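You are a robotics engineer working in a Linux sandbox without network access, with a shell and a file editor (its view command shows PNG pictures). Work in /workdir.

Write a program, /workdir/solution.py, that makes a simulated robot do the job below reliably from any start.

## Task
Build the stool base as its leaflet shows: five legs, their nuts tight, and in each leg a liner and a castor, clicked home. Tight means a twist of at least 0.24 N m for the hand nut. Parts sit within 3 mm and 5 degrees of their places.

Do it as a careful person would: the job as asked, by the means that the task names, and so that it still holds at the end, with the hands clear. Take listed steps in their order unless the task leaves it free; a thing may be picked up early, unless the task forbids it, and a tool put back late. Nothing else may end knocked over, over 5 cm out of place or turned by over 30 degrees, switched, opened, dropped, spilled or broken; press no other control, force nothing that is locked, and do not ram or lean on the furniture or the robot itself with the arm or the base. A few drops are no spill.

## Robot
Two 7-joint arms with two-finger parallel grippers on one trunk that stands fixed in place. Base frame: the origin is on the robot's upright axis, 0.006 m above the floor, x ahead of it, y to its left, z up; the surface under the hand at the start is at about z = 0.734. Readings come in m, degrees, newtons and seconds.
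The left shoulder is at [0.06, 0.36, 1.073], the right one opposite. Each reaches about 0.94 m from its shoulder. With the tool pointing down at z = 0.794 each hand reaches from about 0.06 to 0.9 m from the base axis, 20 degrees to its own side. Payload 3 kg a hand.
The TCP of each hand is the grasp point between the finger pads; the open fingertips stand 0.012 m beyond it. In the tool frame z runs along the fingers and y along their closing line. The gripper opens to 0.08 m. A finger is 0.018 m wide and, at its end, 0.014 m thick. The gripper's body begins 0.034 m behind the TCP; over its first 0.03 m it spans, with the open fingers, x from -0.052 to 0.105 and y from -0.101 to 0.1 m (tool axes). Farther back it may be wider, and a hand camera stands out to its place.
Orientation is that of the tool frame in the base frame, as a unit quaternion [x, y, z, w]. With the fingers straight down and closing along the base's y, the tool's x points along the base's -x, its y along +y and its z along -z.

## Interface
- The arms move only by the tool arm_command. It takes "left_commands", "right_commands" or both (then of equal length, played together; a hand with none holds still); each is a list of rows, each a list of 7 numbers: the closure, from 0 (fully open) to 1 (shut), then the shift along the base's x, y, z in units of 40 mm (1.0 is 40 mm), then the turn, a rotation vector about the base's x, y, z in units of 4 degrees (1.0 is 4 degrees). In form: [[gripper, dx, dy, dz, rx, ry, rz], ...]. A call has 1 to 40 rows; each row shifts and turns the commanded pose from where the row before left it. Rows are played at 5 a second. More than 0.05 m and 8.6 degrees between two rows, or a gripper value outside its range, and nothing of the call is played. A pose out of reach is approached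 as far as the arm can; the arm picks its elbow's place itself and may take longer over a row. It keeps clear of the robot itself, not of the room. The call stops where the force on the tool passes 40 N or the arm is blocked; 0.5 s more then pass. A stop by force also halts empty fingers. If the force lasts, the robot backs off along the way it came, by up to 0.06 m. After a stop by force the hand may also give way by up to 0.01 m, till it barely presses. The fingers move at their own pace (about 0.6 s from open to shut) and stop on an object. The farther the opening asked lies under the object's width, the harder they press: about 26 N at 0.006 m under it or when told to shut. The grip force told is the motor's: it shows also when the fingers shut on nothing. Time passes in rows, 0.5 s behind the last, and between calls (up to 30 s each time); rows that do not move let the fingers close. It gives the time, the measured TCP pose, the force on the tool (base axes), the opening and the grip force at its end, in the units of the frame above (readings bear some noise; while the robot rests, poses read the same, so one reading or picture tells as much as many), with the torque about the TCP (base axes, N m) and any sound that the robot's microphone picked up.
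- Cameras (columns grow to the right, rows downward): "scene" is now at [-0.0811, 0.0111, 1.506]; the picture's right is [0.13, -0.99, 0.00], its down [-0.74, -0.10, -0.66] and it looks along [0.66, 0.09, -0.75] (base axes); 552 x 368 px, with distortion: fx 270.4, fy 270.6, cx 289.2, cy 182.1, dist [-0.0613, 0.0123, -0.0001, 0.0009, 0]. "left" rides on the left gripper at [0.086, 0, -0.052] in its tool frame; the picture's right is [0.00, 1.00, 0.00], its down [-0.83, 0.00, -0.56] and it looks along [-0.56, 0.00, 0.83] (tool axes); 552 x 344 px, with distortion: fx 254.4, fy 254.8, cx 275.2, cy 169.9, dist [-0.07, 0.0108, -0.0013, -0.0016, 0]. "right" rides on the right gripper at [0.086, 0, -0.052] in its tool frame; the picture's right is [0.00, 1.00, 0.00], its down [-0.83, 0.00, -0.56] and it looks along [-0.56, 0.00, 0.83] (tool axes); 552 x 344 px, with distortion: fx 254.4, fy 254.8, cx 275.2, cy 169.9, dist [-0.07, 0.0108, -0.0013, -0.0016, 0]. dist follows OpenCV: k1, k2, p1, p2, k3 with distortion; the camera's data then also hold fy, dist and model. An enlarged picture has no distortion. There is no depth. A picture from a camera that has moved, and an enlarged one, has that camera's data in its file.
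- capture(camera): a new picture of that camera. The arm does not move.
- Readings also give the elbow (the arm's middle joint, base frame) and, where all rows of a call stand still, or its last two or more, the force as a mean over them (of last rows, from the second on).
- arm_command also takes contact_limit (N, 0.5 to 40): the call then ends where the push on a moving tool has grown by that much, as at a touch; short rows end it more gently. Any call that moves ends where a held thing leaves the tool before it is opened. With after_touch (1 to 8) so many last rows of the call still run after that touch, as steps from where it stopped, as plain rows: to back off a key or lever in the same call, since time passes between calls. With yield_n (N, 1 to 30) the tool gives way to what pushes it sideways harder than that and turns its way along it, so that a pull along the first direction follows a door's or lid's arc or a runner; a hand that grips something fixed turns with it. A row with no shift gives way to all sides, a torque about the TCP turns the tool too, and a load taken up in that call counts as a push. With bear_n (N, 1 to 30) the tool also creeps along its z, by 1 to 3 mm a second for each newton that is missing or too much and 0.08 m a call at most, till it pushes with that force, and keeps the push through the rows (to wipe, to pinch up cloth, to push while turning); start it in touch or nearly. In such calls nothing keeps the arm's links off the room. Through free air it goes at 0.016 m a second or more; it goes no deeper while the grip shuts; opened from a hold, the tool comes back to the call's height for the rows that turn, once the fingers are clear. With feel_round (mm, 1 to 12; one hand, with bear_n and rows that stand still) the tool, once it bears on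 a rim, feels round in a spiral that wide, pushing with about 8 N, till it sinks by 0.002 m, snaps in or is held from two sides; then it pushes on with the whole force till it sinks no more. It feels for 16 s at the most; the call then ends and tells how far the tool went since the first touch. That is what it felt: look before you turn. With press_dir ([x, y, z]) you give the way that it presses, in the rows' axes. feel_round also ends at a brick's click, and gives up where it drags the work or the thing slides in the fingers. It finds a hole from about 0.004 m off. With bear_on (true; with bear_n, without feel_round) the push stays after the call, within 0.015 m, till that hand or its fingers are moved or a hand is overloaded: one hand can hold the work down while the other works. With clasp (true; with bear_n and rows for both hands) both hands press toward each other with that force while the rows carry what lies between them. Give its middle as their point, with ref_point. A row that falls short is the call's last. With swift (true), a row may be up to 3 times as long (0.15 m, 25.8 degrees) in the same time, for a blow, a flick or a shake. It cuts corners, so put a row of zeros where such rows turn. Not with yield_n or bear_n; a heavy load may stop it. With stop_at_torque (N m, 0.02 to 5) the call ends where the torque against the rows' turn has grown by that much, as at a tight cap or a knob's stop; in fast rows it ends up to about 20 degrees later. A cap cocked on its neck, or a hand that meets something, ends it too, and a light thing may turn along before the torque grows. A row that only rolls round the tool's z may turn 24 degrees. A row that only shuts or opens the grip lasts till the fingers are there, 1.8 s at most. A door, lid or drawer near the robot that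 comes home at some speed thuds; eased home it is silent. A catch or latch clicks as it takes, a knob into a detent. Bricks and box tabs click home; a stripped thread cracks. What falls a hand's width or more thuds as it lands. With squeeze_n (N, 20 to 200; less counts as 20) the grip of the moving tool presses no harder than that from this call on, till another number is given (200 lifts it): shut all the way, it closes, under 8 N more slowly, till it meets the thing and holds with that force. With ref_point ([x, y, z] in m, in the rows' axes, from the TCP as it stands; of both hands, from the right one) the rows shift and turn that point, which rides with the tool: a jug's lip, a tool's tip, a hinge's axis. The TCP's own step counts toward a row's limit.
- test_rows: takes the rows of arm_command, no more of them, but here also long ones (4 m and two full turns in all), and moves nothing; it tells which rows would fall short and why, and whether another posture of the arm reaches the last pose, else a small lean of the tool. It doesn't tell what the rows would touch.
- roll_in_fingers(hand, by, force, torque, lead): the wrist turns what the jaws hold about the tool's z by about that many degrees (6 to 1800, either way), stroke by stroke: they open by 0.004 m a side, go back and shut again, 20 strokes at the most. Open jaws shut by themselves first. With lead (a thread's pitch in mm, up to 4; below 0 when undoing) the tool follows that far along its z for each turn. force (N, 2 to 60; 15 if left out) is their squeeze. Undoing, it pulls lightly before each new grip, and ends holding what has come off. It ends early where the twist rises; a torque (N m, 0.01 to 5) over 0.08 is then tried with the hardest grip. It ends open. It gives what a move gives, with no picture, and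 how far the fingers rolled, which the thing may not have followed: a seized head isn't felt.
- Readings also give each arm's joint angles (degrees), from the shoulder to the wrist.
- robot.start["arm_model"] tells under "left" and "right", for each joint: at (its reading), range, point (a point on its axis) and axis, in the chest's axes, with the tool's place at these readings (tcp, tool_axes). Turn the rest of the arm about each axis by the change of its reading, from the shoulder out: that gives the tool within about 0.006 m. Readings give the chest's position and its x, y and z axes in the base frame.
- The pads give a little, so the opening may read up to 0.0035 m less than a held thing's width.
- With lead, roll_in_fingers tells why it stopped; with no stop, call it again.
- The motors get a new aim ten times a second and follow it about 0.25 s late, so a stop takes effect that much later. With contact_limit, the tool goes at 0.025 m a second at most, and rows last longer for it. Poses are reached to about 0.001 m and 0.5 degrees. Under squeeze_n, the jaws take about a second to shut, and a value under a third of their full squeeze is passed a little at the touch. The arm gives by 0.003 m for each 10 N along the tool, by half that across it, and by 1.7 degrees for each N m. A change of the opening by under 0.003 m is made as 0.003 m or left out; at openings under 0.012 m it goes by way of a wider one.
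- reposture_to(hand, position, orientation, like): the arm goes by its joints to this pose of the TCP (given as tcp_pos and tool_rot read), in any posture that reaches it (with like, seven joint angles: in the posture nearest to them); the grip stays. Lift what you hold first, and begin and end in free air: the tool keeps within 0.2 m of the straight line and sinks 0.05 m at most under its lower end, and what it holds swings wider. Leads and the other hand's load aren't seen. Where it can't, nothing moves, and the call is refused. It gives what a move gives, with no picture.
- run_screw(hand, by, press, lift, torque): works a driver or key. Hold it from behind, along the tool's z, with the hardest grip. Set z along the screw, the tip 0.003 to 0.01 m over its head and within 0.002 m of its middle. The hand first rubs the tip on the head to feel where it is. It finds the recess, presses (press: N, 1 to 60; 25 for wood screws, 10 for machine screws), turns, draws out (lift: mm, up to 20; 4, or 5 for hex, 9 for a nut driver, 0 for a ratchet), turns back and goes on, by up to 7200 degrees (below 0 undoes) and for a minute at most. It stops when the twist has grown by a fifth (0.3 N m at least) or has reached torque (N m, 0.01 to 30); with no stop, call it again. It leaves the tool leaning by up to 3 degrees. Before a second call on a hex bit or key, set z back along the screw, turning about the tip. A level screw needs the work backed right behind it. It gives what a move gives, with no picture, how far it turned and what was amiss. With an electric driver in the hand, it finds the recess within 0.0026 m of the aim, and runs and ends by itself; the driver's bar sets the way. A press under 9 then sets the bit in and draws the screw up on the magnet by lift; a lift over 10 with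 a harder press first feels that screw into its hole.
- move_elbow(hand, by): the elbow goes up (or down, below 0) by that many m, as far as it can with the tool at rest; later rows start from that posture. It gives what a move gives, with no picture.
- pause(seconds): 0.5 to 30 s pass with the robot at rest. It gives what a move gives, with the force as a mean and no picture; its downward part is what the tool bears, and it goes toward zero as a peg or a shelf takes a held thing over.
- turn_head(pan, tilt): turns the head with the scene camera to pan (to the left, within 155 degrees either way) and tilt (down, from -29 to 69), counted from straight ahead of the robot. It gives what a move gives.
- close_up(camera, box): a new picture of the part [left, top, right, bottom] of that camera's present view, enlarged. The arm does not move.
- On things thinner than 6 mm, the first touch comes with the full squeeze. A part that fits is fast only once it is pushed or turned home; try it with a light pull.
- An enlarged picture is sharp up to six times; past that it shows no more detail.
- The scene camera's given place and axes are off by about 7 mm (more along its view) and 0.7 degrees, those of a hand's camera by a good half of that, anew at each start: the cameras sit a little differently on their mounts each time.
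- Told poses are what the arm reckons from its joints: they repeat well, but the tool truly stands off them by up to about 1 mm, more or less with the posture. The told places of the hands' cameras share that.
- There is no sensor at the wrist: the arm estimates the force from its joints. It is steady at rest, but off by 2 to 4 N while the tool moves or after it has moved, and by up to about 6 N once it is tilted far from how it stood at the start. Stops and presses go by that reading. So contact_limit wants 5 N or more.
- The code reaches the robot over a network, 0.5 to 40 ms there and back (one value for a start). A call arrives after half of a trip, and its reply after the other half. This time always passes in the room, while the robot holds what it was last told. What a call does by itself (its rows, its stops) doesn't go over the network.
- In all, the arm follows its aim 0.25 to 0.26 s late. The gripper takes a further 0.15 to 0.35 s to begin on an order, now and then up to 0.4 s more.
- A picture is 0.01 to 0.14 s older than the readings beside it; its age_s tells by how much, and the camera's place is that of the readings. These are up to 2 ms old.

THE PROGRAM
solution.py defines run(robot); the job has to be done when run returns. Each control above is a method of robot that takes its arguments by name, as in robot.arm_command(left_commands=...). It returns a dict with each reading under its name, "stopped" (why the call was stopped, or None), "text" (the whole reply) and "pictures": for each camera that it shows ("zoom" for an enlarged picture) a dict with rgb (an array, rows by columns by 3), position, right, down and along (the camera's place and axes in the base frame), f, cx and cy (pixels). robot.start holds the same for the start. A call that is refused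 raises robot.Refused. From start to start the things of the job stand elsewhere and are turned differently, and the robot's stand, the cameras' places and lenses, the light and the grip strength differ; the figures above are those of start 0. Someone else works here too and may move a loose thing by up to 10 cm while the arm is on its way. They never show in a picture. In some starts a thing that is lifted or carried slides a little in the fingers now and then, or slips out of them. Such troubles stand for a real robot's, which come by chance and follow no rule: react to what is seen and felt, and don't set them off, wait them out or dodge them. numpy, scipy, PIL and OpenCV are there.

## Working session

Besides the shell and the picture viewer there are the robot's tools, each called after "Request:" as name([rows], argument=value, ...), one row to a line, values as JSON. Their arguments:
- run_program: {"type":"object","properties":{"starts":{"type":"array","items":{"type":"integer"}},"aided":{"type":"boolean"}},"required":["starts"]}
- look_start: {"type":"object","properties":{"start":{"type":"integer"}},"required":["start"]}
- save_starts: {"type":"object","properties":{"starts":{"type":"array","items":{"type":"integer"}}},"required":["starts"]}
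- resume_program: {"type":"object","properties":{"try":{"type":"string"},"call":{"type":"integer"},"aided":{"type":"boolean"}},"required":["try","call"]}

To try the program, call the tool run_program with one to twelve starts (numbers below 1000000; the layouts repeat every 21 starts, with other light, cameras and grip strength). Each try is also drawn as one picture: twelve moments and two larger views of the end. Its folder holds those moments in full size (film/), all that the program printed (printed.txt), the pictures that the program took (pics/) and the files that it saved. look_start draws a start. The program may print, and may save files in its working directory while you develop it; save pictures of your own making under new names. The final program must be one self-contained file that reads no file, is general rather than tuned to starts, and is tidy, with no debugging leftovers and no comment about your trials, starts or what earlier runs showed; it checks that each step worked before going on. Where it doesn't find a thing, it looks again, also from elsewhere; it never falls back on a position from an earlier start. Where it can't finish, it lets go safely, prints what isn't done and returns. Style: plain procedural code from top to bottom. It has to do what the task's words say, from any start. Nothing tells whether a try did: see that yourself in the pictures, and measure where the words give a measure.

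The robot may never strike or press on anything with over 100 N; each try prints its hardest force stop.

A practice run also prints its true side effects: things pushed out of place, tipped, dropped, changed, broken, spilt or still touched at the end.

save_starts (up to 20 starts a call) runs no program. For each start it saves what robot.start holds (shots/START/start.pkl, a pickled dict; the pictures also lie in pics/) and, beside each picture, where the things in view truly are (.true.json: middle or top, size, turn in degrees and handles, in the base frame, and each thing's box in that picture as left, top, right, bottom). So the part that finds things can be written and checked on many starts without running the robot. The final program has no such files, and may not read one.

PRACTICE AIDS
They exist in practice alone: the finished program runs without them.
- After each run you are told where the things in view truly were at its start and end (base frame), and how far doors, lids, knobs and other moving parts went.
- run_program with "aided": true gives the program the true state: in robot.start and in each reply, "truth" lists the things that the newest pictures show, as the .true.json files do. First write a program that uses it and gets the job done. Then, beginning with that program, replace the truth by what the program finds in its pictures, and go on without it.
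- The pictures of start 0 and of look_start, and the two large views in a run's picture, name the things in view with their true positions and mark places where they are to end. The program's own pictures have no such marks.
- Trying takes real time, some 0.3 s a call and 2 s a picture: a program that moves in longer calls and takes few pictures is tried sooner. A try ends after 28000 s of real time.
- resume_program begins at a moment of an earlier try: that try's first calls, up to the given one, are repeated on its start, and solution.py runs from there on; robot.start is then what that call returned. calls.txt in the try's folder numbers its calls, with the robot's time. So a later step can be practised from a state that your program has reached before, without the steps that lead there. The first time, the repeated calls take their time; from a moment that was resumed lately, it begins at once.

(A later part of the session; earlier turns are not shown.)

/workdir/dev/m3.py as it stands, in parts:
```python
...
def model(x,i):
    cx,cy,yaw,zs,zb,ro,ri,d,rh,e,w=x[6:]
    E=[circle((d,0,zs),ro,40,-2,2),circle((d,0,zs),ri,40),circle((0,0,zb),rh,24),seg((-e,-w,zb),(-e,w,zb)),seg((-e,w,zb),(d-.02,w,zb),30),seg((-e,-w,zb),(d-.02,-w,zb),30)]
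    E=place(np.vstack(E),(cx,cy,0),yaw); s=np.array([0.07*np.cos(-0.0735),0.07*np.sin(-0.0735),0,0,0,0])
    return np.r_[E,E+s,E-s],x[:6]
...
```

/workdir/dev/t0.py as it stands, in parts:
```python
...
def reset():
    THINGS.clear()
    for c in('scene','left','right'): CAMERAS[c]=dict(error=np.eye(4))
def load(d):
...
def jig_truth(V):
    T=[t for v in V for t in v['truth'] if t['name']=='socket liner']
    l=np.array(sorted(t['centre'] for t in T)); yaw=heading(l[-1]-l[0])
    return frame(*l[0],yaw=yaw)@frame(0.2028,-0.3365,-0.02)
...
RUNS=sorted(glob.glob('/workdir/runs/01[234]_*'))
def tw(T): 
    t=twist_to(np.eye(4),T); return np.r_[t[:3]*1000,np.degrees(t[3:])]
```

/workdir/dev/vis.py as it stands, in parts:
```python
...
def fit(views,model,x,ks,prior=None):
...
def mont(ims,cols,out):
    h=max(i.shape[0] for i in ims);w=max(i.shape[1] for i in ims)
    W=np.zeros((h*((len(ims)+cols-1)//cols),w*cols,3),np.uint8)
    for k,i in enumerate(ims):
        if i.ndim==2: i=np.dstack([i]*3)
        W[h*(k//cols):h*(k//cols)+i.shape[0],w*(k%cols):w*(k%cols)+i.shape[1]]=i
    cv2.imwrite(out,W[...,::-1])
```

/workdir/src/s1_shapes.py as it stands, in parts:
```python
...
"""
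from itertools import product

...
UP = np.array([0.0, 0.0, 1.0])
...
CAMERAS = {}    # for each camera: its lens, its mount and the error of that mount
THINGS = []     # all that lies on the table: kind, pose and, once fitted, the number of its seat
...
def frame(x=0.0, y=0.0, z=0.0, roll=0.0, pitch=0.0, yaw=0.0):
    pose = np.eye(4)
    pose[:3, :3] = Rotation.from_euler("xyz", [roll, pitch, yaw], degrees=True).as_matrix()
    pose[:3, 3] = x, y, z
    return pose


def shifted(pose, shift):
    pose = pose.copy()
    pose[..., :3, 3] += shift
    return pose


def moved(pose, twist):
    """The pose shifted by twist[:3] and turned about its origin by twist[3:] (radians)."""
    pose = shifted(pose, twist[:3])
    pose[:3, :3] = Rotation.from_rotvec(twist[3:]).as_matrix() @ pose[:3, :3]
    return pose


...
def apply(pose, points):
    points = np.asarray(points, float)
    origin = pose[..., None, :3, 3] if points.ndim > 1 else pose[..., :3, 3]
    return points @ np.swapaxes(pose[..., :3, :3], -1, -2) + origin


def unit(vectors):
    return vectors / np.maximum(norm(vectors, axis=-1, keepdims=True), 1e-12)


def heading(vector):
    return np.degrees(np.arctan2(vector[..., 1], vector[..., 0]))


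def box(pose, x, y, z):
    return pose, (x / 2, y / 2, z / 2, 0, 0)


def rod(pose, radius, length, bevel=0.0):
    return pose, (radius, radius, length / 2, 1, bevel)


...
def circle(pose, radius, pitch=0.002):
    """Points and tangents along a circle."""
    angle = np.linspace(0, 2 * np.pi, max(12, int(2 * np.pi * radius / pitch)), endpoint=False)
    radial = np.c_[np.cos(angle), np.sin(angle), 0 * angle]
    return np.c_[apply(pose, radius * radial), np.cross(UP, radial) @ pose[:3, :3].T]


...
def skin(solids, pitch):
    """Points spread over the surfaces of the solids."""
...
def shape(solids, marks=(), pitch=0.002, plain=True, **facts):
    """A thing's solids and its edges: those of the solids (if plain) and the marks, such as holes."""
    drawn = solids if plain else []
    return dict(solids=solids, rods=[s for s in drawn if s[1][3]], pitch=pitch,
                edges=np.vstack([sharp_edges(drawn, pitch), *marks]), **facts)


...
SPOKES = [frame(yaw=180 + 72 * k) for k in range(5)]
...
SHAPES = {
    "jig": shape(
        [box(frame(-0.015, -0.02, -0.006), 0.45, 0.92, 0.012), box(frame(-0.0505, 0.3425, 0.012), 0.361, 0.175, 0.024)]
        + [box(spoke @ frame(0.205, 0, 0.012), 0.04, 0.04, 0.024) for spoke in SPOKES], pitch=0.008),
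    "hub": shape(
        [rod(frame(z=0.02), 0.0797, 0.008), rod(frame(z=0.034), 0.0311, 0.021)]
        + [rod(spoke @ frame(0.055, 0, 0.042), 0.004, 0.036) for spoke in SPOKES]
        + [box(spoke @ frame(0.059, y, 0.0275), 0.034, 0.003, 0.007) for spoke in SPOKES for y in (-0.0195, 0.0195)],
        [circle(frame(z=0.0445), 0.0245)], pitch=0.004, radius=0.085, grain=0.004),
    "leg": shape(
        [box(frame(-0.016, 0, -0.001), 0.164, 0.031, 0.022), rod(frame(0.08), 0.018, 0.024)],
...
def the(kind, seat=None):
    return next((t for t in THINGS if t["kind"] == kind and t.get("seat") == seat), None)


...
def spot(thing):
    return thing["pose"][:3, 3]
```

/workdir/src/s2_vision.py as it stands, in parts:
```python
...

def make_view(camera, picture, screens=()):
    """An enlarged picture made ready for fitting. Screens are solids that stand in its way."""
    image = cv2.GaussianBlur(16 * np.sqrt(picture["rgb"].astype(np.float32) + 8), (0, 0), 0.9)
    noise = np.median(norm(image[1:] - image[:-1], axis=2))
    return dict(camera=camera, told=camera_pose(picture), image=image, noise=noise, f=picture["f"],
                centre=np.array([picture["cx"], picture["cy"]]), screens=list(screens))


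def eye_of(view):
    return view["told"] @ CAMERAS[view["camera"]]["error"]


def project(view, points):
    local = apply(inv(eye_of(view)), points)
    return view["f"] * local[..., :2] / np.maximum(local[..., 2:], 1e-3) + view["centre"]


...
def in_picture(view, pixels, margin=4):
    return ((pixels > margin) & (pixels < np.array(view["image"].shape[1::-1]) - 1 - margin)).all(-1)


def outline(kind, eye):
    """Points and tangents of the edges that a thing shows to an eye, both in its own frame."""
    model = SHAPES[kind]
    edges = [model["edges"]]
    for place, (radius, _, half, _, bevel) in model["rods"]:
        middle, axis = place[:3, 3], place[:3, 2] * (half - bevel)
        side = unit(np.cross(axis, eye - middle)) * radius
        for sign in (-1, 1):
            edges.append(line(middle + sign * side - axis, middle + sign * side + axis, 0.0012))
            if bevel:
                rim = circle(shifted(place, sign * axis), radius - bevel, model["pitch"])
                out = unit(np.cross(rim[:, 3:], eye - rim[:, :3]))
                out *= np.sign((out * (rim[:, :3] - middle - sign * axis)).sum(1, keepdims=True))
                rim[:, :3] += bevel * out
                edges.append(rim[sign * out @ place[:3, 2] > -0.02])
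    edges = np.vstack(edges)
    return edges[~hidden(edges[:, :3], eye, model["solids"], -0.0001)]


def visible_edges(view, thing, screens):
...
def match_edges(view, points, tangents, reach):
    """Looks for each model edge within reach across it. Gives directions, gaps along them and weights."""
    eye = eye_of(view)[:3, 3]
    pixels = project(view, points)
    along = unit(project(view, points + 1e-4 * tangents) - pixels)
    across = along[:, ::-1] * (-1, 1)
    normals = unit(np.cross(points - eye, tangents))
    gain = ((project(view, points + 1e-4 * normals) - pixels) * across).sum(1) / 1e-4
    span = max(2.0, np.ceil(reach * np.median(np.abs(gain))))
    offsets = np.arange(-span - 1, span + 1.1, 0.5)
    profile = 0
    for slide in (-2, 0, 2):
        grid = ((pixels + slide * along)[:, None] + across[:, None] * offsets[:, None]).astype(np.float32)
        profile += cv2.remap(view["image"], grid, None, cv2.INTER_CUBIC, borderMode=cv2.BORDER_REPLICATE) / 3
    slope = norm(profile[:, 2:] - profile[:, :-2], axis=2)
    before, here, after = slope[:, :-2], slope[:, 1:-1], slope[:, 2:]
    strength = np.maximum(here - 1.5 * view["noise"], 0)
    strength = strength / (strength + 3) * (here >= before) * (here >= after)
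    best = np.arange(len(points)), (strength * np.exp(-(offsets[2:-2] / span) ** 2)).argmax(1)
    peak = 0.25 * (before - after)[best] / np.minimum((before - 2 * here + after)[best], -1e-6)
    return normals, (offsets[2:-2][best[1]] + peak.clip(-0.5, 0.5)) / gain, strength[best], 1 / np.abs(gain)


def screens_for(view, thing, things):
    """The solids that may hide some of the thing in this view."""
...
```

View /tmp/a.png

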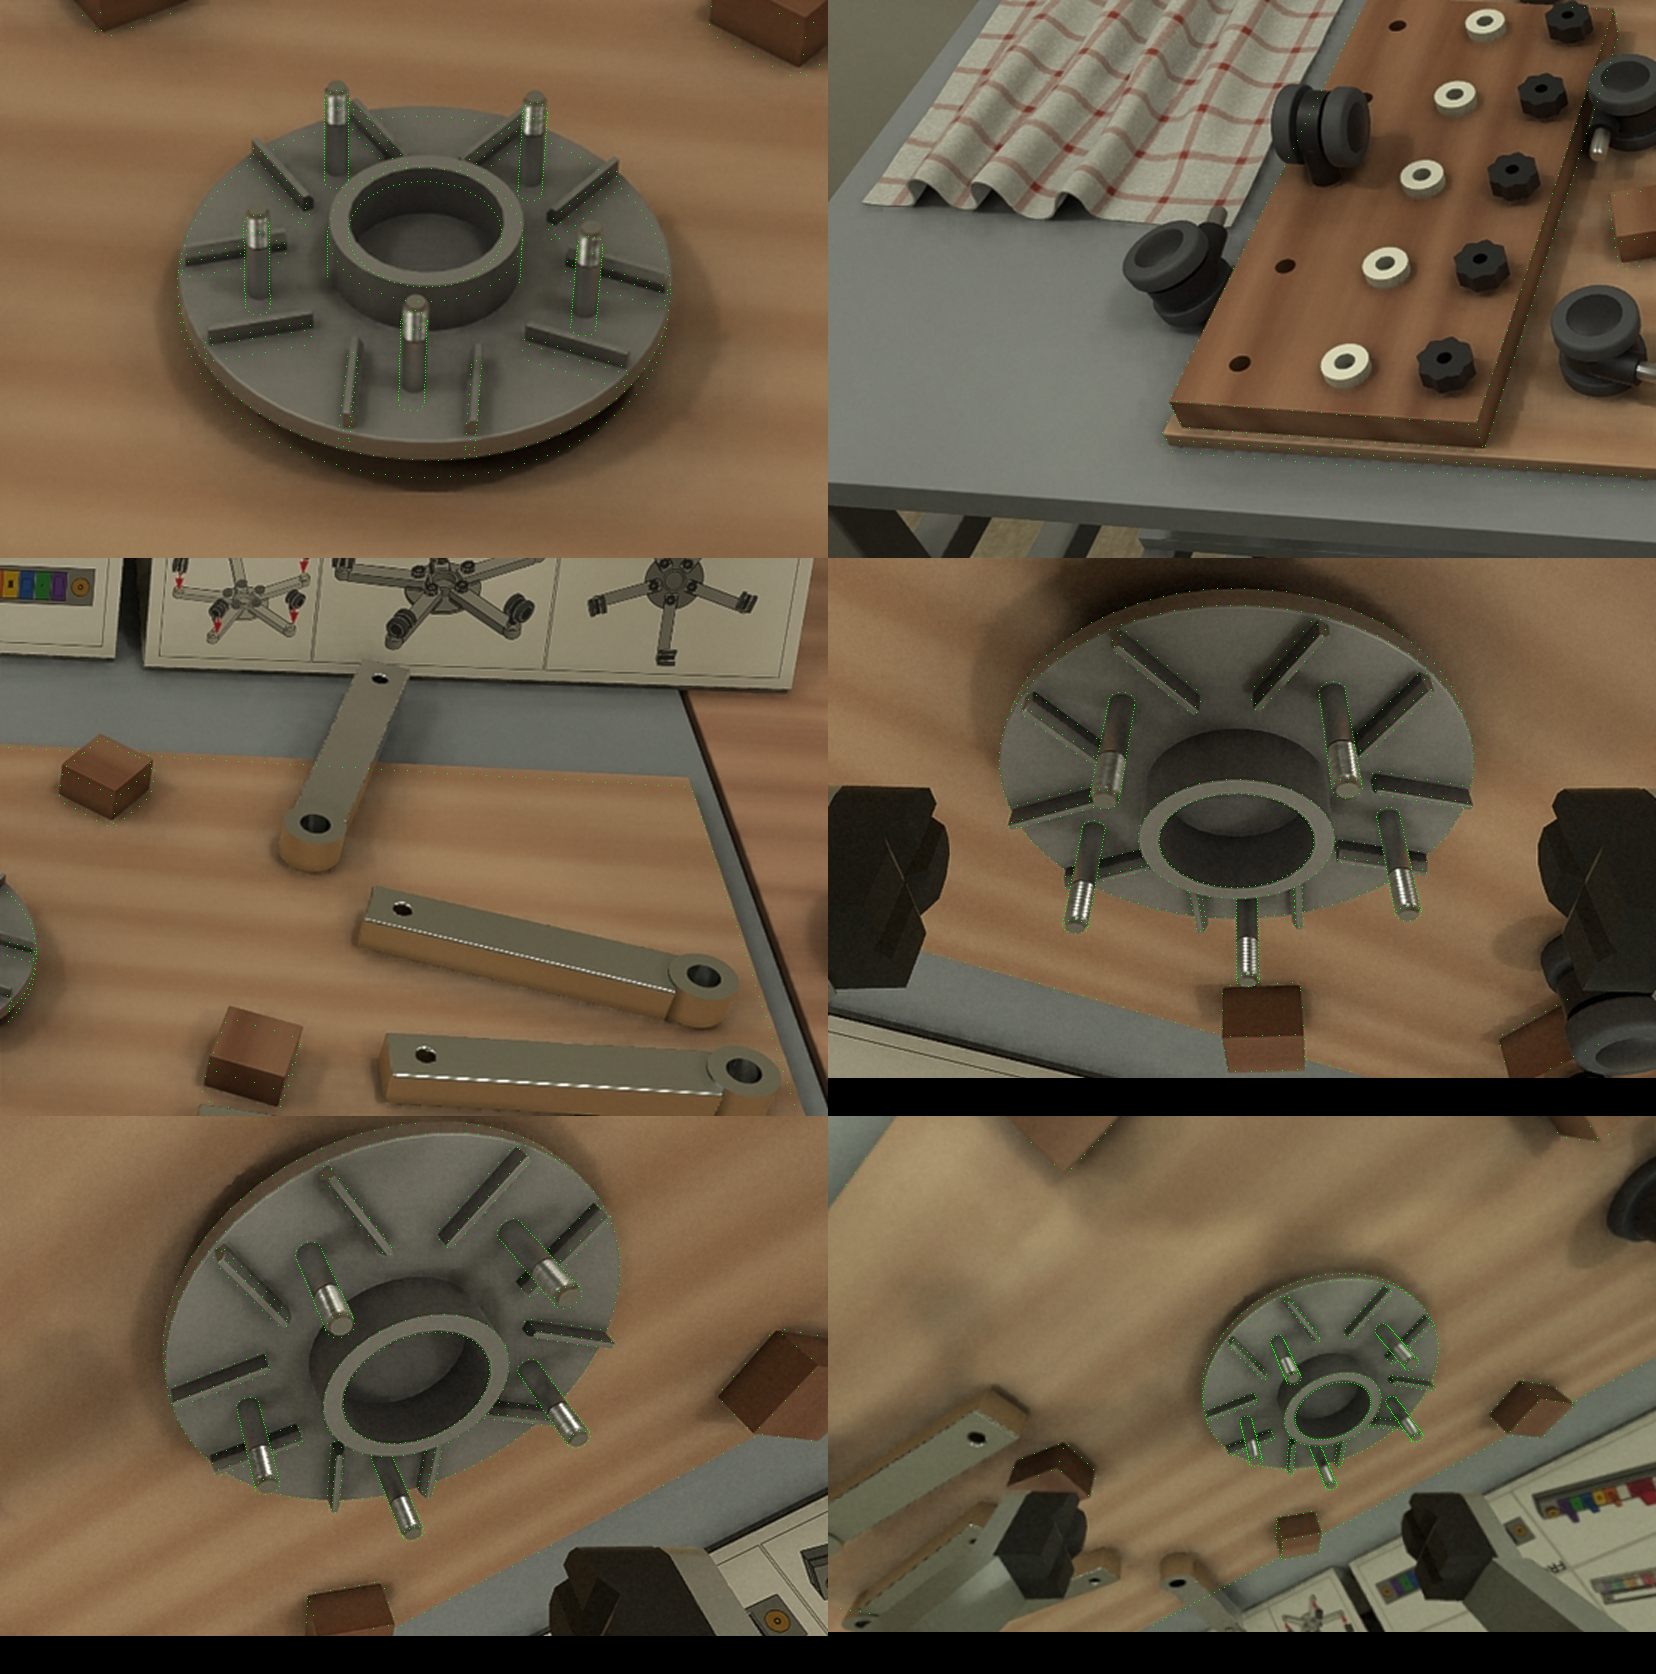

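```bash
cd /workdir/src; sed -i 's/^from itertools import product/from functools import lru_cache\nfrom itertools import product/' s1_shapes.py
cat > s3_search.py <<'E'

# ---------------------------------------------------------------- finding things in pictures

@lru_cache(maxsize=None)
def attitudes(kind, thorough):
    """The ways a thing may lie: the usual ones, or all."""
    if kind == "hub":
        angles = product([0], [0], range(-36, 36, 3))
    elif kind == "leg":
        angles = product((0, 90, 180, 270) if thorough else [0], (-20, 0, 20) if thorough else [0], range(0, 360, 3))
    elif kind == "castor" and thorough:
        angles = [(roll, pitch, yaw) for pitch in np.arange(-90, 91, 22.5) for yaw in range(0, 360, 15)
                  for roll in np.linspace(0, 360, max(1, 4 * round(4 * np.cos(np.radians(pitch)))), endpoint=False)]
    elif kind == "castor":
        angles = product((-90, 0, 90), [0], range(0, 360, 20))
    else:
        angles = [(0, 0, 0), (0, 0, 15), (0, 0, 30), (180, 0, 0),
                  *product([0], (25, 50, 75, 100) if thorough else [80], range(0, 360, 20))]
    return np.array([frame(0, 0, 0, *a) for a in angles])


@lru_cache(maxsize=None)
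def template(kind, direction):
    edges = outline(kind, unit(np.array(direction, float)))
    return edges[np.linspace(0, len(edges) - 1, 90).astype(int)]


def flatten(view, plane, cells, grain):
    """The view projected on the xy plane of that pose, so many cells to each side of its origin."""
    x, y = np.mgrid[-cells:cells + 1, -cells:cells + 1] * grain
    pixels = project(view, apply(plane, np.stack([x, y, 0 * x], -1)))
    blur = 0.4 * grain * view["f"] / norm(plane[:3, 3] - eye_of(view)[:3, 3])
    image = cv2.GaussianBlur(view["image"], (0, 0), blur)
    flat = cv2.remap(image, pixels.astype(np.float32), None, cv2.INTER_LINEAR, borderMode=cv2.BORDER_REPLICATE)
    return flat, in_picture(view, pixels)


def search(kind, view, plane, extent, turns):
    """Slides the thing's outline over a plane. Gives the match for each turn and cell, and the cells' places."""
    grain, eye = SHAPES[kind]["grain"], eye_of(view)[:3, 3]
    toward = np.rint(7 * unit(eye - plane[:3, 3]) @ turns[:, :3, :3]).astype(int)
    edges = np.array([template(kind, tuple(direction)) for direction in toward])
    poses, eye = inv(plane) @ shifted(turns, plane[:3, 3]), apply(inv(plane), eye)
    a, b = (apply(poses, edges[..., :3] + step * edges[..., 3:]) - eye for step in (0, 1e-4))
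    a, b = (eye[:2] - p[..., :2] * eye[2] / p[..., 2:] for p in (a, b))
    offsets, slants = np.rint(a / grain).astype(int), np.rint(heading(b - a) / 22.5).astype(int) % 8
    cells, rim = int(extent / grain), np.abs(offsets).max()
    image, inside = flatten(view, plane, cells + rim, grain)
    dx, dy = np.gradient(image, axis=(0, 1))
    slope = np.array([norm(dy * np.cos(t) - dx * np.sin(t), axis=2) for t in np.radians(22.5 * np.arange(8))])
    maps = np.maximum(slope - np.roll(slope, 4, 0), 0) / (slope.max(0) + 4) * inside
    windows = np.lib.stride_tricks.sliding_window_view(maps.astype(np.float32), (2 * cells + 1,) * 2, (1, 2))
    match = np.array([windows[s, o[:, 0] + rim, o[:, 1] + rim].mean(0) for s, o in zip(slants, offsets)])
    x, y = np.mgrid[-cells:cells + 1, -cells:cells + 1] * grain
    return match, apply(plane, np.stack([x, y, 0 * x], -1))


def facing(view, point):
    sight = unit(eye_of(view)[:3, 3] - point)
    return frame(*point, pitch=np.degrees(np.arccos(sight[2])), yaw=heading(sight))


def evidence(thing):
    return (thing["score"] - 0.2) * np.sqrt(thing["seen"])


def locate(kind, view, near, extent, around, turns=None, tries=6, slack=(0.01, 0.01, 0.01, 10, 10, 10)):
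    """The best fit of such a thing near a point."""
    turns = attitudes(kind, True) if turns is None else turns
    plane = frame(*near) if kind in ("hub", "leg") else facing(view, near)
    match, places = search(kind, view, plane, extent, turns)
    match, guesses = match.reshape(len(turns), -1), []
    best = match.max(1)
    while len(guesses) < tries and best.max() >= 0:
        i = best.argmax()
        guesses.append(dict(kind=kind, pose=shifted(turns[i], places.reshape(-1, 3)[match[i].argmax()])))
        best[norm(turns - turns[i], axis=(1, 2)) < 0.6] = -1
        fit(guesses[-1:], [view], slack, around, (0.004, 0.003, 0.002, 0.0015))
    thing = max(guesses, key=evidence)
    fit([thing], [view], slack, around, (0.002, 0.0015, 0.001))
    return thing


def tone(view, thing):
    """How bright the thing's middle is against the whole view, and how red against blue."""
    points = skin([box(thing["pose"], *[0.014] * 3)], 0.007)
    pixels = project(view, points).astype(np.float32)[None]
    colour = np.median(cv2.remap(view["image"], pixels, None, cv2.INTER_LINEAR)[0], axis=0) + 1
    return colour.mean() / np.median(view["image"][::4, ::4].mean(2)), colour[0] / colour[2]


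def calibrate(views):
    """Fits the hub, the jig and the cameras' mounts to views of the hub."""
    hub, jig = the("hub"), the("jig")
    cameras = tuple(CAMERAS)
    rows, places = [0.1 * np.eye(3 + 3 * len(cameras))[3:]], [np.zeros(3 * len(cameras))]
    for view in views:
        if view["tag"] in ("hub", "shub"):
            turn = shifted(hub["pose"], -spot(hub))[None]
            seen = locate("hub", view, spot(hub), 0.05, [], turn, slack=(0.01, 0.01, 0.01, 1, 1, 3))
            row = np.eye(3, 3 + 3 * len(cameras))
            column = 3 + 3 * cameras.index(view["camera"])
            row[:, column:column + 3] = -view["told"][:3, :3]
            rows.append(row)
            places.append(spot(seen))
    solution = np.linalg.lstsq(np.vstack(rows), np.concatenate(places), rcond=None)[0].reshape(-1, 3)
    hub["pose"] = shifted(hub["pose"], solution[0] - spot(hub))
    for camera, shift in zip(cameras, solution[1:]):
        CAMERAS[camera]["error"] = frame(*shift)
    slack = (0.01, 0.01, 0.01, 0.01, 0.01, 3)
    fit([hub], views, slack, [], (0.004, 0.003, 0.002, 0.0015), calibrate=cameras)
    jig["pose"] = hub["pose"]
    fit([hub, jig], views, slack, THINGS, calibrate=cameras)

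E
cd ../dev; cat > t2.py <<'E'
exec(open('t0.py').read())
C={}
for d in RUNS:
    reset(); V=load(d); J=jig_truth(V); t=time.time()
    m,P=search('hub',V[0],frame(.65,.05,.77),.3,attitudes('hub',False))
    b=m.max(0); p=P.reshape(-1,3)[b.argmax()]; far=norm(P-p,axis=2)>.05
    h=locate('hub',V[1],p,.04,[],slack=(.01,.01,.005,.01,.01,5),tries=2)
    hub=dict(kind='hub',pose=h['pose']); jig=dict(kind='jig',pose=J); THINGS[:]=[hub,jig]; t1=time.time()
    calibrate([v for v in V if v['tag'] in('hub','shub','tile','hubw')])
    print(d[-2:],'%.2f %.2f %.2f|%.1f %.1f|%.2f %.2f'%(b.max(),b[far].max(),h['score'],t1-t,time.time()-t1,hub['score'],jig['score']),tw(inv(J)@h['pose'])[[0,1,2,5]].round(),tw(inv(J)@hub['pose'])[[0,1,2,5]],tw(inv(jig['pose'])@hub['pose'])[[0,1,2,5]],tw(CAMERAS['left']['error']).round(1))
    C[d]=(list(THINGS),{k:dict(v) for k,v in CAMERAS.items()})
pickle.dump(C,open('calib.pkl','wb'))
E
python3 t2.py
```

```text
t2 0.33 0.24 0.56|0.2 2.0|0.54 0.63 [ 4. 15. 13.  0.] [ 3.94 -0.55 -0.9  -0.04] [ 0.25 -0.27 -0.21  0.04] [ 7.5  9.8  3.   0.2 -1.  -0.3]
t3 0.31 0.30 0.63|0.1 2.0|0.64 0.66 [ 1.  6. -8.  0.] [ 2.79 -1.02 -1.31  0.17] [-0.14 -0.11  0.04  0.01] [-0.1  2.1 -1.   0.1 -0.2 -0.1]
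t5 0.32 0.30 0.61|0.1 1.9|0.45 0.54 [  7. -10.  11.  -1.] [  1.89   2.14 -15.61  -0.36] [ 0.37 -0.25 -0.33  0.04] [ 2.1 -3.1 13.4  0.2 -0.3 -0.2]
t7 0.30 0.30 0.00|0.1 1.2|0.14 0.11 [ 297. -201.   20.  -41.] [ 241.87 -244.55    3.25  -41.51] [ 0.75  0.04  0.19 -0.11] [ 5.7 -8.5 -0.4  0.9 -0.1 -0.5]
21 0.30 0.30 0.01|0.1 2.2|0.09 0.13 [-13. 209.  15. -11.] [  8.76 178.15 -29.67 -10.11] [ 0.76  0.69 -0.96  0.51] [ 35.2 -24.4  37.7   0.7  -0.1  -0.8]
22 0.31 0.30 0.61|0.1 2.6|0.61 0.60 [ 7. -1.  8.  0.] [ 1.61 -0.01 -0.33 -0.04] [ 0.17 -0.16 -0.1   0.03] [ 7.9  6.7  2.5 -0.4  0.3 -0.3]
25 0.27 0.23 0.61|0.1 2.6|0.62 0.63 [13.  5. -5.  0.] [ 3.07 -0.13 -3.35  0.34] [ 0.18 -0.15 -0.21  0.03] [-2.   0.9  1.9 -0.4  0.3 -0.2]
27 0.32 0.28 0.57|0.1 2.7|0.46 0.51 [11.  0. 10. -1.] [ 2.35 -0.37 -6.08  0.38] [-0.12 -0.13  0.04 -0.05] [-3.1  3.7 10.7 -0.3  0.8 -0.8]
29 0.32 0.29 0.00|0.1 1.7|0.18 0.12 [ 269. -233.   24.  -37.] [ 245.02 -278.56   16.77  -36.03] [ 2.23  2.31 -0.57  0.86] [-10.7  27.4  19.7  -0.2  -1.    0.6]
30 0.32 0.28 0.00|0.1 1.6|0.24 0.13 [ 280. -218.   27.  -34.] [ 240.31 -256.     31.21  -33.88] [-0.92  0.15 -0.09 -0.32] [ 3.5 13.7 14.  -1.3  0.6  0.9]
31 0.29 0.28 0.00|0.1 1.7|0.14 0.14 [-27. 243.  24. -41.] [-38.18 222.15  53.76 -39.75] [ 0.31 -1.5   1.36  0.53] [ 11.3   5.9 -34.8   2.    2.    1.2]
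32 0.33 0.28 0.00|0.1 1.7|0.15 0.14 [ 251. -195.   17.  -41.] [ 200.55 -188.56  -14.13  -43.57] [ 0.36  0.62 -0.85 -0.64] [-20.2 -18.5  26.7  -0.7  -0.9   1. ]
33 0.31 0.24 0.65|0.1 2.2|0.62 0.62 [10. 11.  0.  1.] [ 2.62 -0.46 -1.07  0.09] [ 0.19 -0.23 -0.09  0.03] [ 2.4  0.2 10.   0.1  0.4  0.2]
34 0.33 0.26 0.61|0.1 2.4|0.39 0.45 [  7. -14.  12.  -1.] [-1.39  1.17  3.01 -0.4 ] [-0.72 -0.54  0.79 -0.12] [-9.7  6.9  4.   0.   1.2 -0.3]
35 0.30 0.30 0.60|0.1 2.5|0.62 0.63 [20.  4.  1. -0.] [ 2.13 -0.3   0.67  0.02] [ 0.03 -0.12 -0.04  0.03] [-1.1  0.1 -6.1 -0.2  0.4 -0.4]
36 0.33 0.29 0.63|0.1 2.6|0.63 0.64 [ 1.  3. -2.  0.] [ 3.4  -0.04 -0.39  0.3 ] [-0.19 -0.    0.14  0.  ] [ 2.8 -1.4 -1.1 -0.2 -0.3 -0.1]
37 0.32 0.29 0.59|0.1 2.5|0.64 0.65 [ 6. -9.  6.  1.] [ 2.51 -0.09 -0.88  0.19] [ 0.01 -0.15  0.04  0.03] [-0.5  1.7  6.3 -0.1 -0.1  0.5]
38 0.32 0.30 0.63|0.1 2.5|0.63 0.63 [  2. -13.  -5.   0.] [ 2.74 -1.31 -2.37 -0.11] [ 0.12 -0.07 -0.14  0.02] [ 2.2 -0.2 -4.1 -0.3 -0.1 -0.6]
39 0.32 0.30 0.00|0.1 1.6|0.23 0.15 [ 347. -194.   28.  -41.] [ 291.59 -220.15   18.54  -40.41] [-1.39 -0.    0.48  0.36] [-10.4 -23.7 -11.5   0.2  -0.4  -0. ]
40 0.32 0.31 0.00|0.1 1.6|0.15 0.11 [ 263. -247.    8.  -34.] [ 228.89 -283.38    2.59  -33.48] [ 0.69  1.71 -0.16  0.26] [-5.2 17.4 18.6 -0.7 -1.6  1. ]
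41 0.35 0.32 0.00|0.1 1.4|0.20 0.10 [ 316. -211.   20.  -42.] [ 249.9  -224.69   21.36  -42.79] [-2.42  0.12  0.6  -0.25] [ -4.3 -14.1 -13.    1.2  -0.    1.2]
```

```bash
cd /workdir/dev; cat > ba.py <<'E'
exec(open('t0.py').read())
from scipy.spatial import cKDTree
def system(things,views,build,P,cams,reach,slack,around,with_f=True):
    names=list(P); base=build(P); alt=[build({**P,k:P[k]+1e-3}) for k in names]
    n=len(names); size=n+6*len(things)+9*len(cams); H=np.zeros((size,size)); b=np.zeros(size); rs=[]
    for i,t in enumerate(things):
        for v in views:
            if 'views' in t and not any(v is w for w in t['views']): continue
            SHAPES.update(base)
            pts,tan=visible_edges(v,t,screens_for(v,t,around))
            if len(pts)<8: continue
            N,g,s,px=match_edges(v,pts,tan,reach); eye=eye_of(v); I=inv(t['pose']); loc=apply(I,pts)
            J=np.zeros((len(pts),size))
            for k,a in enumerate(alt):
                if not names[k].startswith(t['kind'][:2]): continue
                SHAPES.update(a); o=outline(t['kind'],apply(I,eye[:3,3]))[:,:3]
                d,ix=cKDTree(o).query(loc); J[:,k]=((o[ix]-loc)*(N@t['pose'][:3,:3])).sum(1)*(d<1e-5)/1e-6
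            J[:,n+6*i:n+6*i+6]=np.c_[N,np.cross(pts-spot(t),N)]
            if v['camera'] in cams:
                c=n+6*len(things)+9*cams.index(v['camera']); L=apply(inv(eye),pts); Nl=N@eye[:3,:3]
                J[:,c:c+9]=np.c_[-Nl,-np.cross(pts-eye[:3,3],N)@eye[:3,:3],(Nl*L)[:,:2].sum(1),Nl[:,:2]*L[:,2:]]
            blur=np.hypot(.4*px,.0002); w=s/(2*blur)**2/(1+(g/np.maximum(reach/4,blur))**2)
            H+=(J.T*w)@J; b+=J.T@(w*g); rs.append(np.median(abs(g[s>.3])) if (s>.3).any() else 0)
    SHAPES.update(base)
    pr=np.r_[[1e3]*n,np.tile(np.r_[slack[:3],np.radians(slack[3:])],len(things)),np.tile([.01]*3+[.02]*3+[.02 if with_f else 1e-7]*3,len(cams))]
    H+=np.diag(pr**-2.)
    X=np.linalg.solve(H[n:,n:],np.c_[H[n:,:n],b[n:]])
    return H[:n,:n]-H[:n,n:]@X[:,:n], b[:n]-H[:n,n:]@X[:,n], X, np.mean(rs)
def update(things,views,cams,X,dp):
    x=X[:,-1]-X[:,:-1]@dp
    for i,t in enumerate(things): t['pose']=moved(t['pose'],x[6*i:6*i+6])
    for c,y in zip(cams,x[6*len(things):].reshape(-1,9)):
        CAMERAS[c]['error']=CAMERAS[c]['error']@moved(np.eye(4),y[:6]); CAMERAS[c]['f']=CAMERAS[c].get('f',0)+y[6:]
        for v in views:
            if v['camera']==c: v['f']*=1+y[6]; v['centre']=v['centre']+v['f']*y[7:]
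E
cat > t3.py <<'E'
exec(open('ba.py').read())
def build(P):
    p={k:v/1000 for k,v in P.items()}; g=lambda k:p[k]
    return dict(jig=shape([box(frame(g('ji_x'),g('ji_y'),-0.006),g('ji_w'),g('ji_l'),0.012),box(frame(g('ji_rx'),g('ji_ry'),g('ji_rh')/2),g('ji_rw'),g('ji_rl'),g('ji_rh'))]+[box(s@frame(g('ji_br'),0,g('ji_bh')/2),g('ji_bw'),g('ji_bl'),g('ji_bh')) for s in SPOKES],pitch=0.0081),
     hub=shape([rod(frame(z=0.024-g('hu_t')/2),g('hu_r'),g('hu_t')),rod(frame(z=(0.024+g('hu_rz'))/2),g('hu_rr'),g('hu_rz')-.024)]
        +[rod(s@frame(g('hu_sr'),0,(.024+g('hu_sz'))/2),g('hu_s'),g('hu_sz')-.024) for s in SPOKES]
        +[box(s@frame(g('hu_bx'),y*g('hu_by'),.024+g('hu_bh')/2),g('hu_bl'),g('hu_bw'),g('hu_bh')) for s in SPOKES for y in(-1,1)],
        [circle(frame(z=g('hu_rz')),g('hu_ri'))],pitch=0.0041,radius=0.085,grain=0.004))
P=dict(ji_x=-15,ji_y=-20,ji_w=450,ji_l=920,ji_rx=-50.5,ji_ry=342.5,ji_rw=361,ji_rl=175,ji_rh=24,ji_br=205,ji_bw=40,ji_bl=40,ji_bh=24,hu_t=8,hu_r=79.7,hu_rz=44.5,hu_rr=31.1,hu_ri=24.5,hu_sr=55,hu_sz=59.9,hu_s=4,hu_bx=59,hu_by=19.5,hu_bh=7,hu_bl=34,hu_bw=3)
C=pickle.load(open('calib.pkl','rb')); D=[]
for d in RUNS:
    th,cams=C[d]
    if th[0]['score']>.58: D.append((d,th,cams,[v for v in load(d) if v['tag'] in('hub','shub','tile','overz','castor')]))
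cams=('scene','left','right')
for it,reach in enumerate((.002,.002,.0015,.001,.001,.001,.001)):
    H=np.eye(len(P))*1e5;b=0;Xs=[];r=[]
    for d,th,c,V in D:
        CAMERAS.update(c); h,bb,X,rr=system(th,V,build,P,cams,reach,(.01,.01,.01,.001,.001,3),th); H=H+h;b=b+bb;Xs.append(X);r.append(rr)
    dp=np.linalg.solve(H,b)
    for k,x in zip(P,dp): P[k]+=x*1000
    for (d,th,c,V),X in zip(D,Xs): CAMERAS.update(c); update(th,V,cams,X,dp)
    print(it,np.mean(r)*1000)
print({k:round(float(v),2) for k,v in P.items()})
for d,th,c,V in D: print(d[-2:],tw(inv(jig_truth(V))@th[0]['pose'])[[0,1,2,5]],*[np.r_[tw(c[k]['error']),c[k]['f']*1000].round(1) for k in cams[1:]],(c['scene']['f']*1000).round(1))
E
time python3 t3.py
```

```text
0 0.3084795033679678
1 0.22557701364826765
2 0.20783469688232142
3 0.19916559416875815
4 0.19604453103412767
5 0.1945766903976877
6 0.19363724746266336
{'ji_x': -15.54, 'ji_y': -19.89, 'ji_w': 449.07, 'ji_l': 919.28, 'ji_rx': -50.89, 'ji_ry': 342.49, 'ji_rw': 361.37, 'ji_rl': 174.69, 'ji_rh': 23.92, 'ji_br': 205.05, 'ji_bw': 39.61, 'ji_bl': 39.61, 'ji_bh': 23.41, 'hu_t': 8.12, 'hu_r': 79.69, 'hu_rz': 44.26, 'hu_rr': 30.93, 'hu_ri': 24.65, 'hu_sr': 55.0, 'hu_sz': 59.24, 'hu_s': 3.86, 'hu_bx': 58.94, 'hu_by': 19.49, 'hu_bh': 7.03, 'hu_bl': 33.78, 'hu_bw': 2.13}
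t3 [ 2.68 -1.06 -0.75  0.13] [ 0.   2.2 -0.6 -0.1 -0.2 -0.1 -1.6  0.7  2.6] [  1.1   1.8 -11.9   0.1   0.2  -0.4  -3.2   0.1  -0.5] [-15.6   1.2  14.2]
22 [ 1.55 -0.2   0.07 -0.06] [ 6.7  6.3  3.5 -0.2  0.4 -0.4 -6.  -1.5 -3.7] [ 1.2  2.9  8.6  0.3  0.1 -0.1 -3.7  2.6 -2. ] [-8.2  1.3  5.4]
25 [ 2.93 -0.21 -2.54  0.17] [-1.4  1.1  1.8 -0.5  0.3 -0.1 -0.7  2.1  2.4] [ 2.   1.6 -2.4  0.1  0.2  0.2 -2.2  1.8 -0.4] [-5.   1.2  3.3]
33 [ 2.54 -0.49 -0.61  0.05] [ 2.5  0.4 11.6  0.2  0.4  0.3 -7.5 -0.1 -0.7] [-1.3  1.4  3.1 -0.1  0.4  0.5 -3.9  0.9 -0.3] [-11.2   2.    8.4]
35 [ 2.15 -0.31  0.59  0.02] [-1.1  0.2 -3.8  0.1  0.3 -0.4 -7.5 -1.8 -3. ] [ 0.6  4.   0.9  0.  -0.2  0.2  0.1 -1.   2.1] [-4.2  2.7  0.9]
36 [ 3.4  -0.06 -0.47  0.23] [ 2.9 -1.4  0.2 -0.  -0.4 -0.  -4.  -1.8 -0.9] [ 2.3  6.7  5.5  0.3 -0.   0.5 -5.2  0.3 -1.9] [-8.5  1.6  4.4]
37 [ 2.4  -0.11 -0.47  0.18] [-0.5  1.9  8.3 -0.  -0.2  0.5 -8.  -0.7 -1.8] [-0.9 -1.1  0.9  0.4 -0.2  0.1 -7.2 -1.6 -6.6] [-14.5   0.9  11.4]
38 [ 2.62 -1.31 -1.88 -0.06] [ 2.4 -0.2 -2.8 -0.4  0.  -0.6 -4.6  3.1  1.3] [ 5.3  0.9  4.4  0.  -0.   0.3 -6.8 -0.3 -2. ] [-11.5   0.7   8.9]
real	1m27.705s
user	1m27.077s
sys	0m0.752s
```

```bash
cd /workdir/src; python3 - <<'E'
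import re
s=open('s1_shapes.py').read()
a=s.index('    "hub": shape('); b=s.index('    "leg": shape(')
s=s[:a]+'''    "hub": shape(
        [rod(frame(z=0.02), 0.0798, 0.008), rod(frame(z=0.0341), 0.031, 0.0202)]
        + [rod(spoke @ frame(0.055, 0, 0.042), 0.004, 0.036, 0.001) for spoke in SPOKES],
        [circle(frame(z=0.0442), 0.0246)], radius=0.085, grain=0.003),
'''+s[b:]
s=s.replace("box(frame(-0.0505, 0.3425, 0.012), 0.361, 0.175, 0.024)","box(frame(-0.051, 0.3425, 0.012), 0.362, 0.175, 0.024)")
open('s1_shapes.py','w').write(s)
s=open('s2_vision.py').read()
s=s.replace('''    image = cv2.GaussianBlur(16 * np.sqrt(picture["rgb"].astype(np.float32) + 8), (0, 0), 0.9)
    noise = np.median(norm(image[1:] - image[:-1], axis=2))
''','''    image = cv2.GaussianBlur(picture["rgb"].astype(np.float32), (0, 0), 0.9)
    noise = np.median(norm(image[1:] - image[:-1], axis=2) * boost(image[1:]))
''')
s=s.replace('''def make_view(''','''def boost(colours):
    """The gain that makes an edge in the shade count about as much as one in the light."""
    return 8 / np.sqrt(np.maximum(colours.mean(-1), 0) + 8)


def make_view(''')
s=s.replace("middle + sign * side + axis, 0.0012)",'middle + sign * side + axis, model["pitch"])')
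s=s.replace('strength = np.maximum(here - 1.5 * view["noise"], 0)','strength = np.maximum(here * boost(profile[:, 2:-2]) - 1.5 * view["noise"], 0)')
open('s2_vision.py','w').write(s)
s=open('s3_search.py').read()
s=s.replace("    dx, dy = np.gradient(image, axis=(0, 1))\n","    dx, dy = np.gradient(image, axis=(0, 1)) * boost(image)[..., None]\n")
s=s.replace('''            seen = locate("hub", view, spot(hub), 0.05, [], turn, slack=(0.01, 0.01, 0.01, 1, 1, 3))
''','''            seen = max((locate("hub", view, spot(hub) + z * UP, 0.06, [], turn, slack=(0.02, 0.02, 0.02, 1, 1, 3))
                        for z in (-0.024, -0.012, 0, 0.012, 0.024)), key=evidence)
''')
open('s3_search.py','w').write(s)
E
cd ../dev; python3 t2.py
```

```text
t2 0.43 0.24 0.62|0.2 3.6|0.74 0.68 [ 3. 15. 13.  0.] [ 3.74 -0.5  -0.62  0.1 ] [ 0.27 -0.22 -0.16  0.04] [ 0.7  4.5 -2.7 -0.3  0.  -0.5]
t3 0.40 0.27 0.70|0.1 3.6|0.71 0.67 [ 2.  6. -9.  0.] [ 2.76 -1.05 -0.99  0.15] [-0.06 -0.1  -0.03  0.03] [-0.   2.  -1.1  0.1 -0.2 -0.1]
t5 0.40 0.29 0.70|0.1 3.7|0.66 0.64 [  6. -10.  12.  -1.] [ 0.96 -0.4  -2.59  0.03] [-0.02 -0.31  0.02  0.08] [-1.  -2.4 -4.4 -0.7  0.3  0. ]
t7 0.40 0.27 0.73|0.1 3.8|0.73 0.68 [  6. -13.  12.  -0.] [ 1.86 -0.61 -1.16 -0.26] [ 0.03 -0.3  -0.02  0.04] [ 4.2 -1.6  6.3  0.2 -0.  -0.1]
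21 0.39 0.27 0.32|0.1 4.2|0.68 0.60 [-19. -21.  19.  -3.] [ 1.55 -0.35  0.04 -0.2 ] [-0.15 -0.18  0.13  0.05] [ 1.9 -0.1 -8.8 -0.1  0.2 -0.1]
22 0.38 0.30 0.70|0.1 4.2|0.70 0.64 [ 7. -1.  9.  0.] [ 1.54 -0.21  0.23 -0.05] [-0.09 -0.17  0.1   0.02] [ 6.6  6.   1.6 -0.5  0.5 -0.4]
25 0.38 0.24 0.70|0.1 4.2|0.68 0.63 [13.  5. -5.  0.] [ 3.03 -0.14 -2.92  0.31] [ 0.14 -0.14 -0.06  0.03] [-1.9  1.1  1.7 -0.4  0.3 -0.2]
27 0.38 0.28 0.65|0.1 4.3|0.68 0.64 [11. -0. 11. -1.] [ 2.49 -0.89 -1.63  0.04] [ 0.1  -0.09  0.02  0.01] [ 1.   4.1 -5.5  0.3  0.  -0.5]
29 0.37 0.31 0.64|0.1 4.3|0.69 0.65 [20. 14. -5.  0.] [ 2.92 -0.23 -1.7  -0.13] [ 0.04 -0.1   0.01  0.02] [ 2.7 -1.9 -7.4  0.1  0.1  0.6]
30 0.34 0.29 0.72|0.1 4.3|0.70 0.64 [18. -5. -1.  0.] [ 2.74 -0.61  0.04 -0.14] [-0.06 -0.08  0.09  0.02] [-0.3 -1.3 -1.9 -0.1 -0.2 -0.4]
31 0.32 0.27 0.69|0.1 4.1|0.68 0.61 [ 9. -0.  3.  0.] [ 2.45 -0.25 -0.44  0.07] [ 0.02 -0.03  0.05 -0.01] [ 2.2  2.9 -2.9 -0.2 -0.  -0.3]
32 0.35 0.26 0.33|0.1 4.2|0.66 0.61 [-22.  -4.   8.  -0.] [2.72 0.04 0.56 0.43] [ 0.08 -0.19 -0.05 -0.01] [-4.   5.9  0.9  0.1  0.6 -0.1]
33 0.43 0.26 0.74|0.1 4.2|0.69 0.62 [10. 11. -0.  1.] [ 2.64 -0.46 -0.87  0.1 ] [ 0.15 -0.19 -0.01  0.03] [2.4 0.2 9.9 0.1 0.4 0.2]
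34 0.43 0.27 0.69|0.1 4.2|0.63 0.57 [  7. -14.  13.  -1.] [ 1.57 -0.05  1.33  0.02] [-0.23 -0.28  0.26  0.06] [-1.9  3.9  0.3 -0.3 -0.1 -0. ]
35 0.39 0.28 0.69|0.1 3.7|0.69 0.63 [19.  4.  2. -0.] [ 2.11 -0.31  0.89  0.02] [-0.05 -0.08  0.07  0.05] [-1.1 -0.  -6.1 -0.2  0.4 -0.4]
36 0.45 0.28 0.72|0.1 3.6|0.70 0.64 [ 0.  3. -2.  0.] [ 3.35 -0.07 -0.12  0.33] [-0.29  0.02  0.26  0.  ] [ 2.4 -1.3 -1.2 -0.2 -0.2 -0.1]
37 0.39 0.29 0.66|0.1 3.8|0.70 0.65 [ 5. -9.  7.  1.] [ 2.49 -0.1  -0.67  0.19] [-0.04 -0.12  0.05  0.03] [-0.5  1.7  6.2 -0.2 -0.1  0.5]
38 0.41 0.27 0.72|0.1 3.7|0.69 0.63 [  2. -13.  -5.   0.] [ 2.76 -1.32 -2.17 -0.14] [ 0.08 -0.06 -0.03  0.02] [ 2.4 -0.1 -4.2 -0.3 -0.1 -0.6]
39 0.36 0.30 0.71|0.1 4.0|0.71 0.62 [3. 8. 8. 1.] [ 2.48  0.09 -0.38  0.28] [-0.09 -0.07  0.1   0.02] [-0.6 -2.7 -0.7  0.5 -0.  -0.4]
40 0.40 0.27 0.73|0.1 3.8|0.68 0.64 [ -8. -10.  -3.   0.] [ 2.29 -0.59 -1.18  0.23] [-0.01 -0.07  0.12  0.04] [-2.9 -1.5 -6.  -0.5  0.1 -0.5]
41 0.41 0.32 0.63|0.1 3.5|0.59 0.14 [ 9.  0.  3. -8.] [ 3.17  0.39  1.15 -8.34] [ 0.66  0.27 -0.86 -0.08] [ 0.8 -2.6 -0.8  0.   0.2 -0.5]
```

```bash
cd /workdir/dev; cat > t4.py <<'E'
exec(open('t0.py').read())
C=pickle.load(open('calib.pkl','rb')); acc=[];acc2=[]
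for d in RUNS[:-1]:
    th,c=C[d]; CAMERAS.update(c)
    for v in load(d):
        if v['tag']=='hubw':
            acc.append(flatten(v,v['tcp']@frame(.009,0,0,pitch=90),350,.0002)[0][250:550])
im=np.mean(acc,0); im=(255*(im/255)**.6).astype(np.uint8); im=cv2.resize(im,None,fx=2,fy=2,interpolation=cv2.INTER_CUBIC)
for z in range(-30,20,10): 
    for y in range(-60,61,10): cv2.circle(im,(700+y*10,200-z*10),2,(0,255,0),-1)
M=pickle.load(open('../runs/009_start0/log.pkl','rb'))
b=np.hstack([(255*(M[i]['rgb'][100:344,100:452]/255)**.6).astype(np.uint8) for i in(6,11)]); 
c=np.hstack([(255*(M[i]['rgb'][100:344,100:452]/255)**.6).astype(np.uint8) for i in(2,17)]); 
mont([im,cv2.resize(b,None,fx=2,fy=2,interpolation=cv2.INTER_CUBIC)],1,'/tmp/a.png')
E
python3 t4.py
```

```text
(no output)
```

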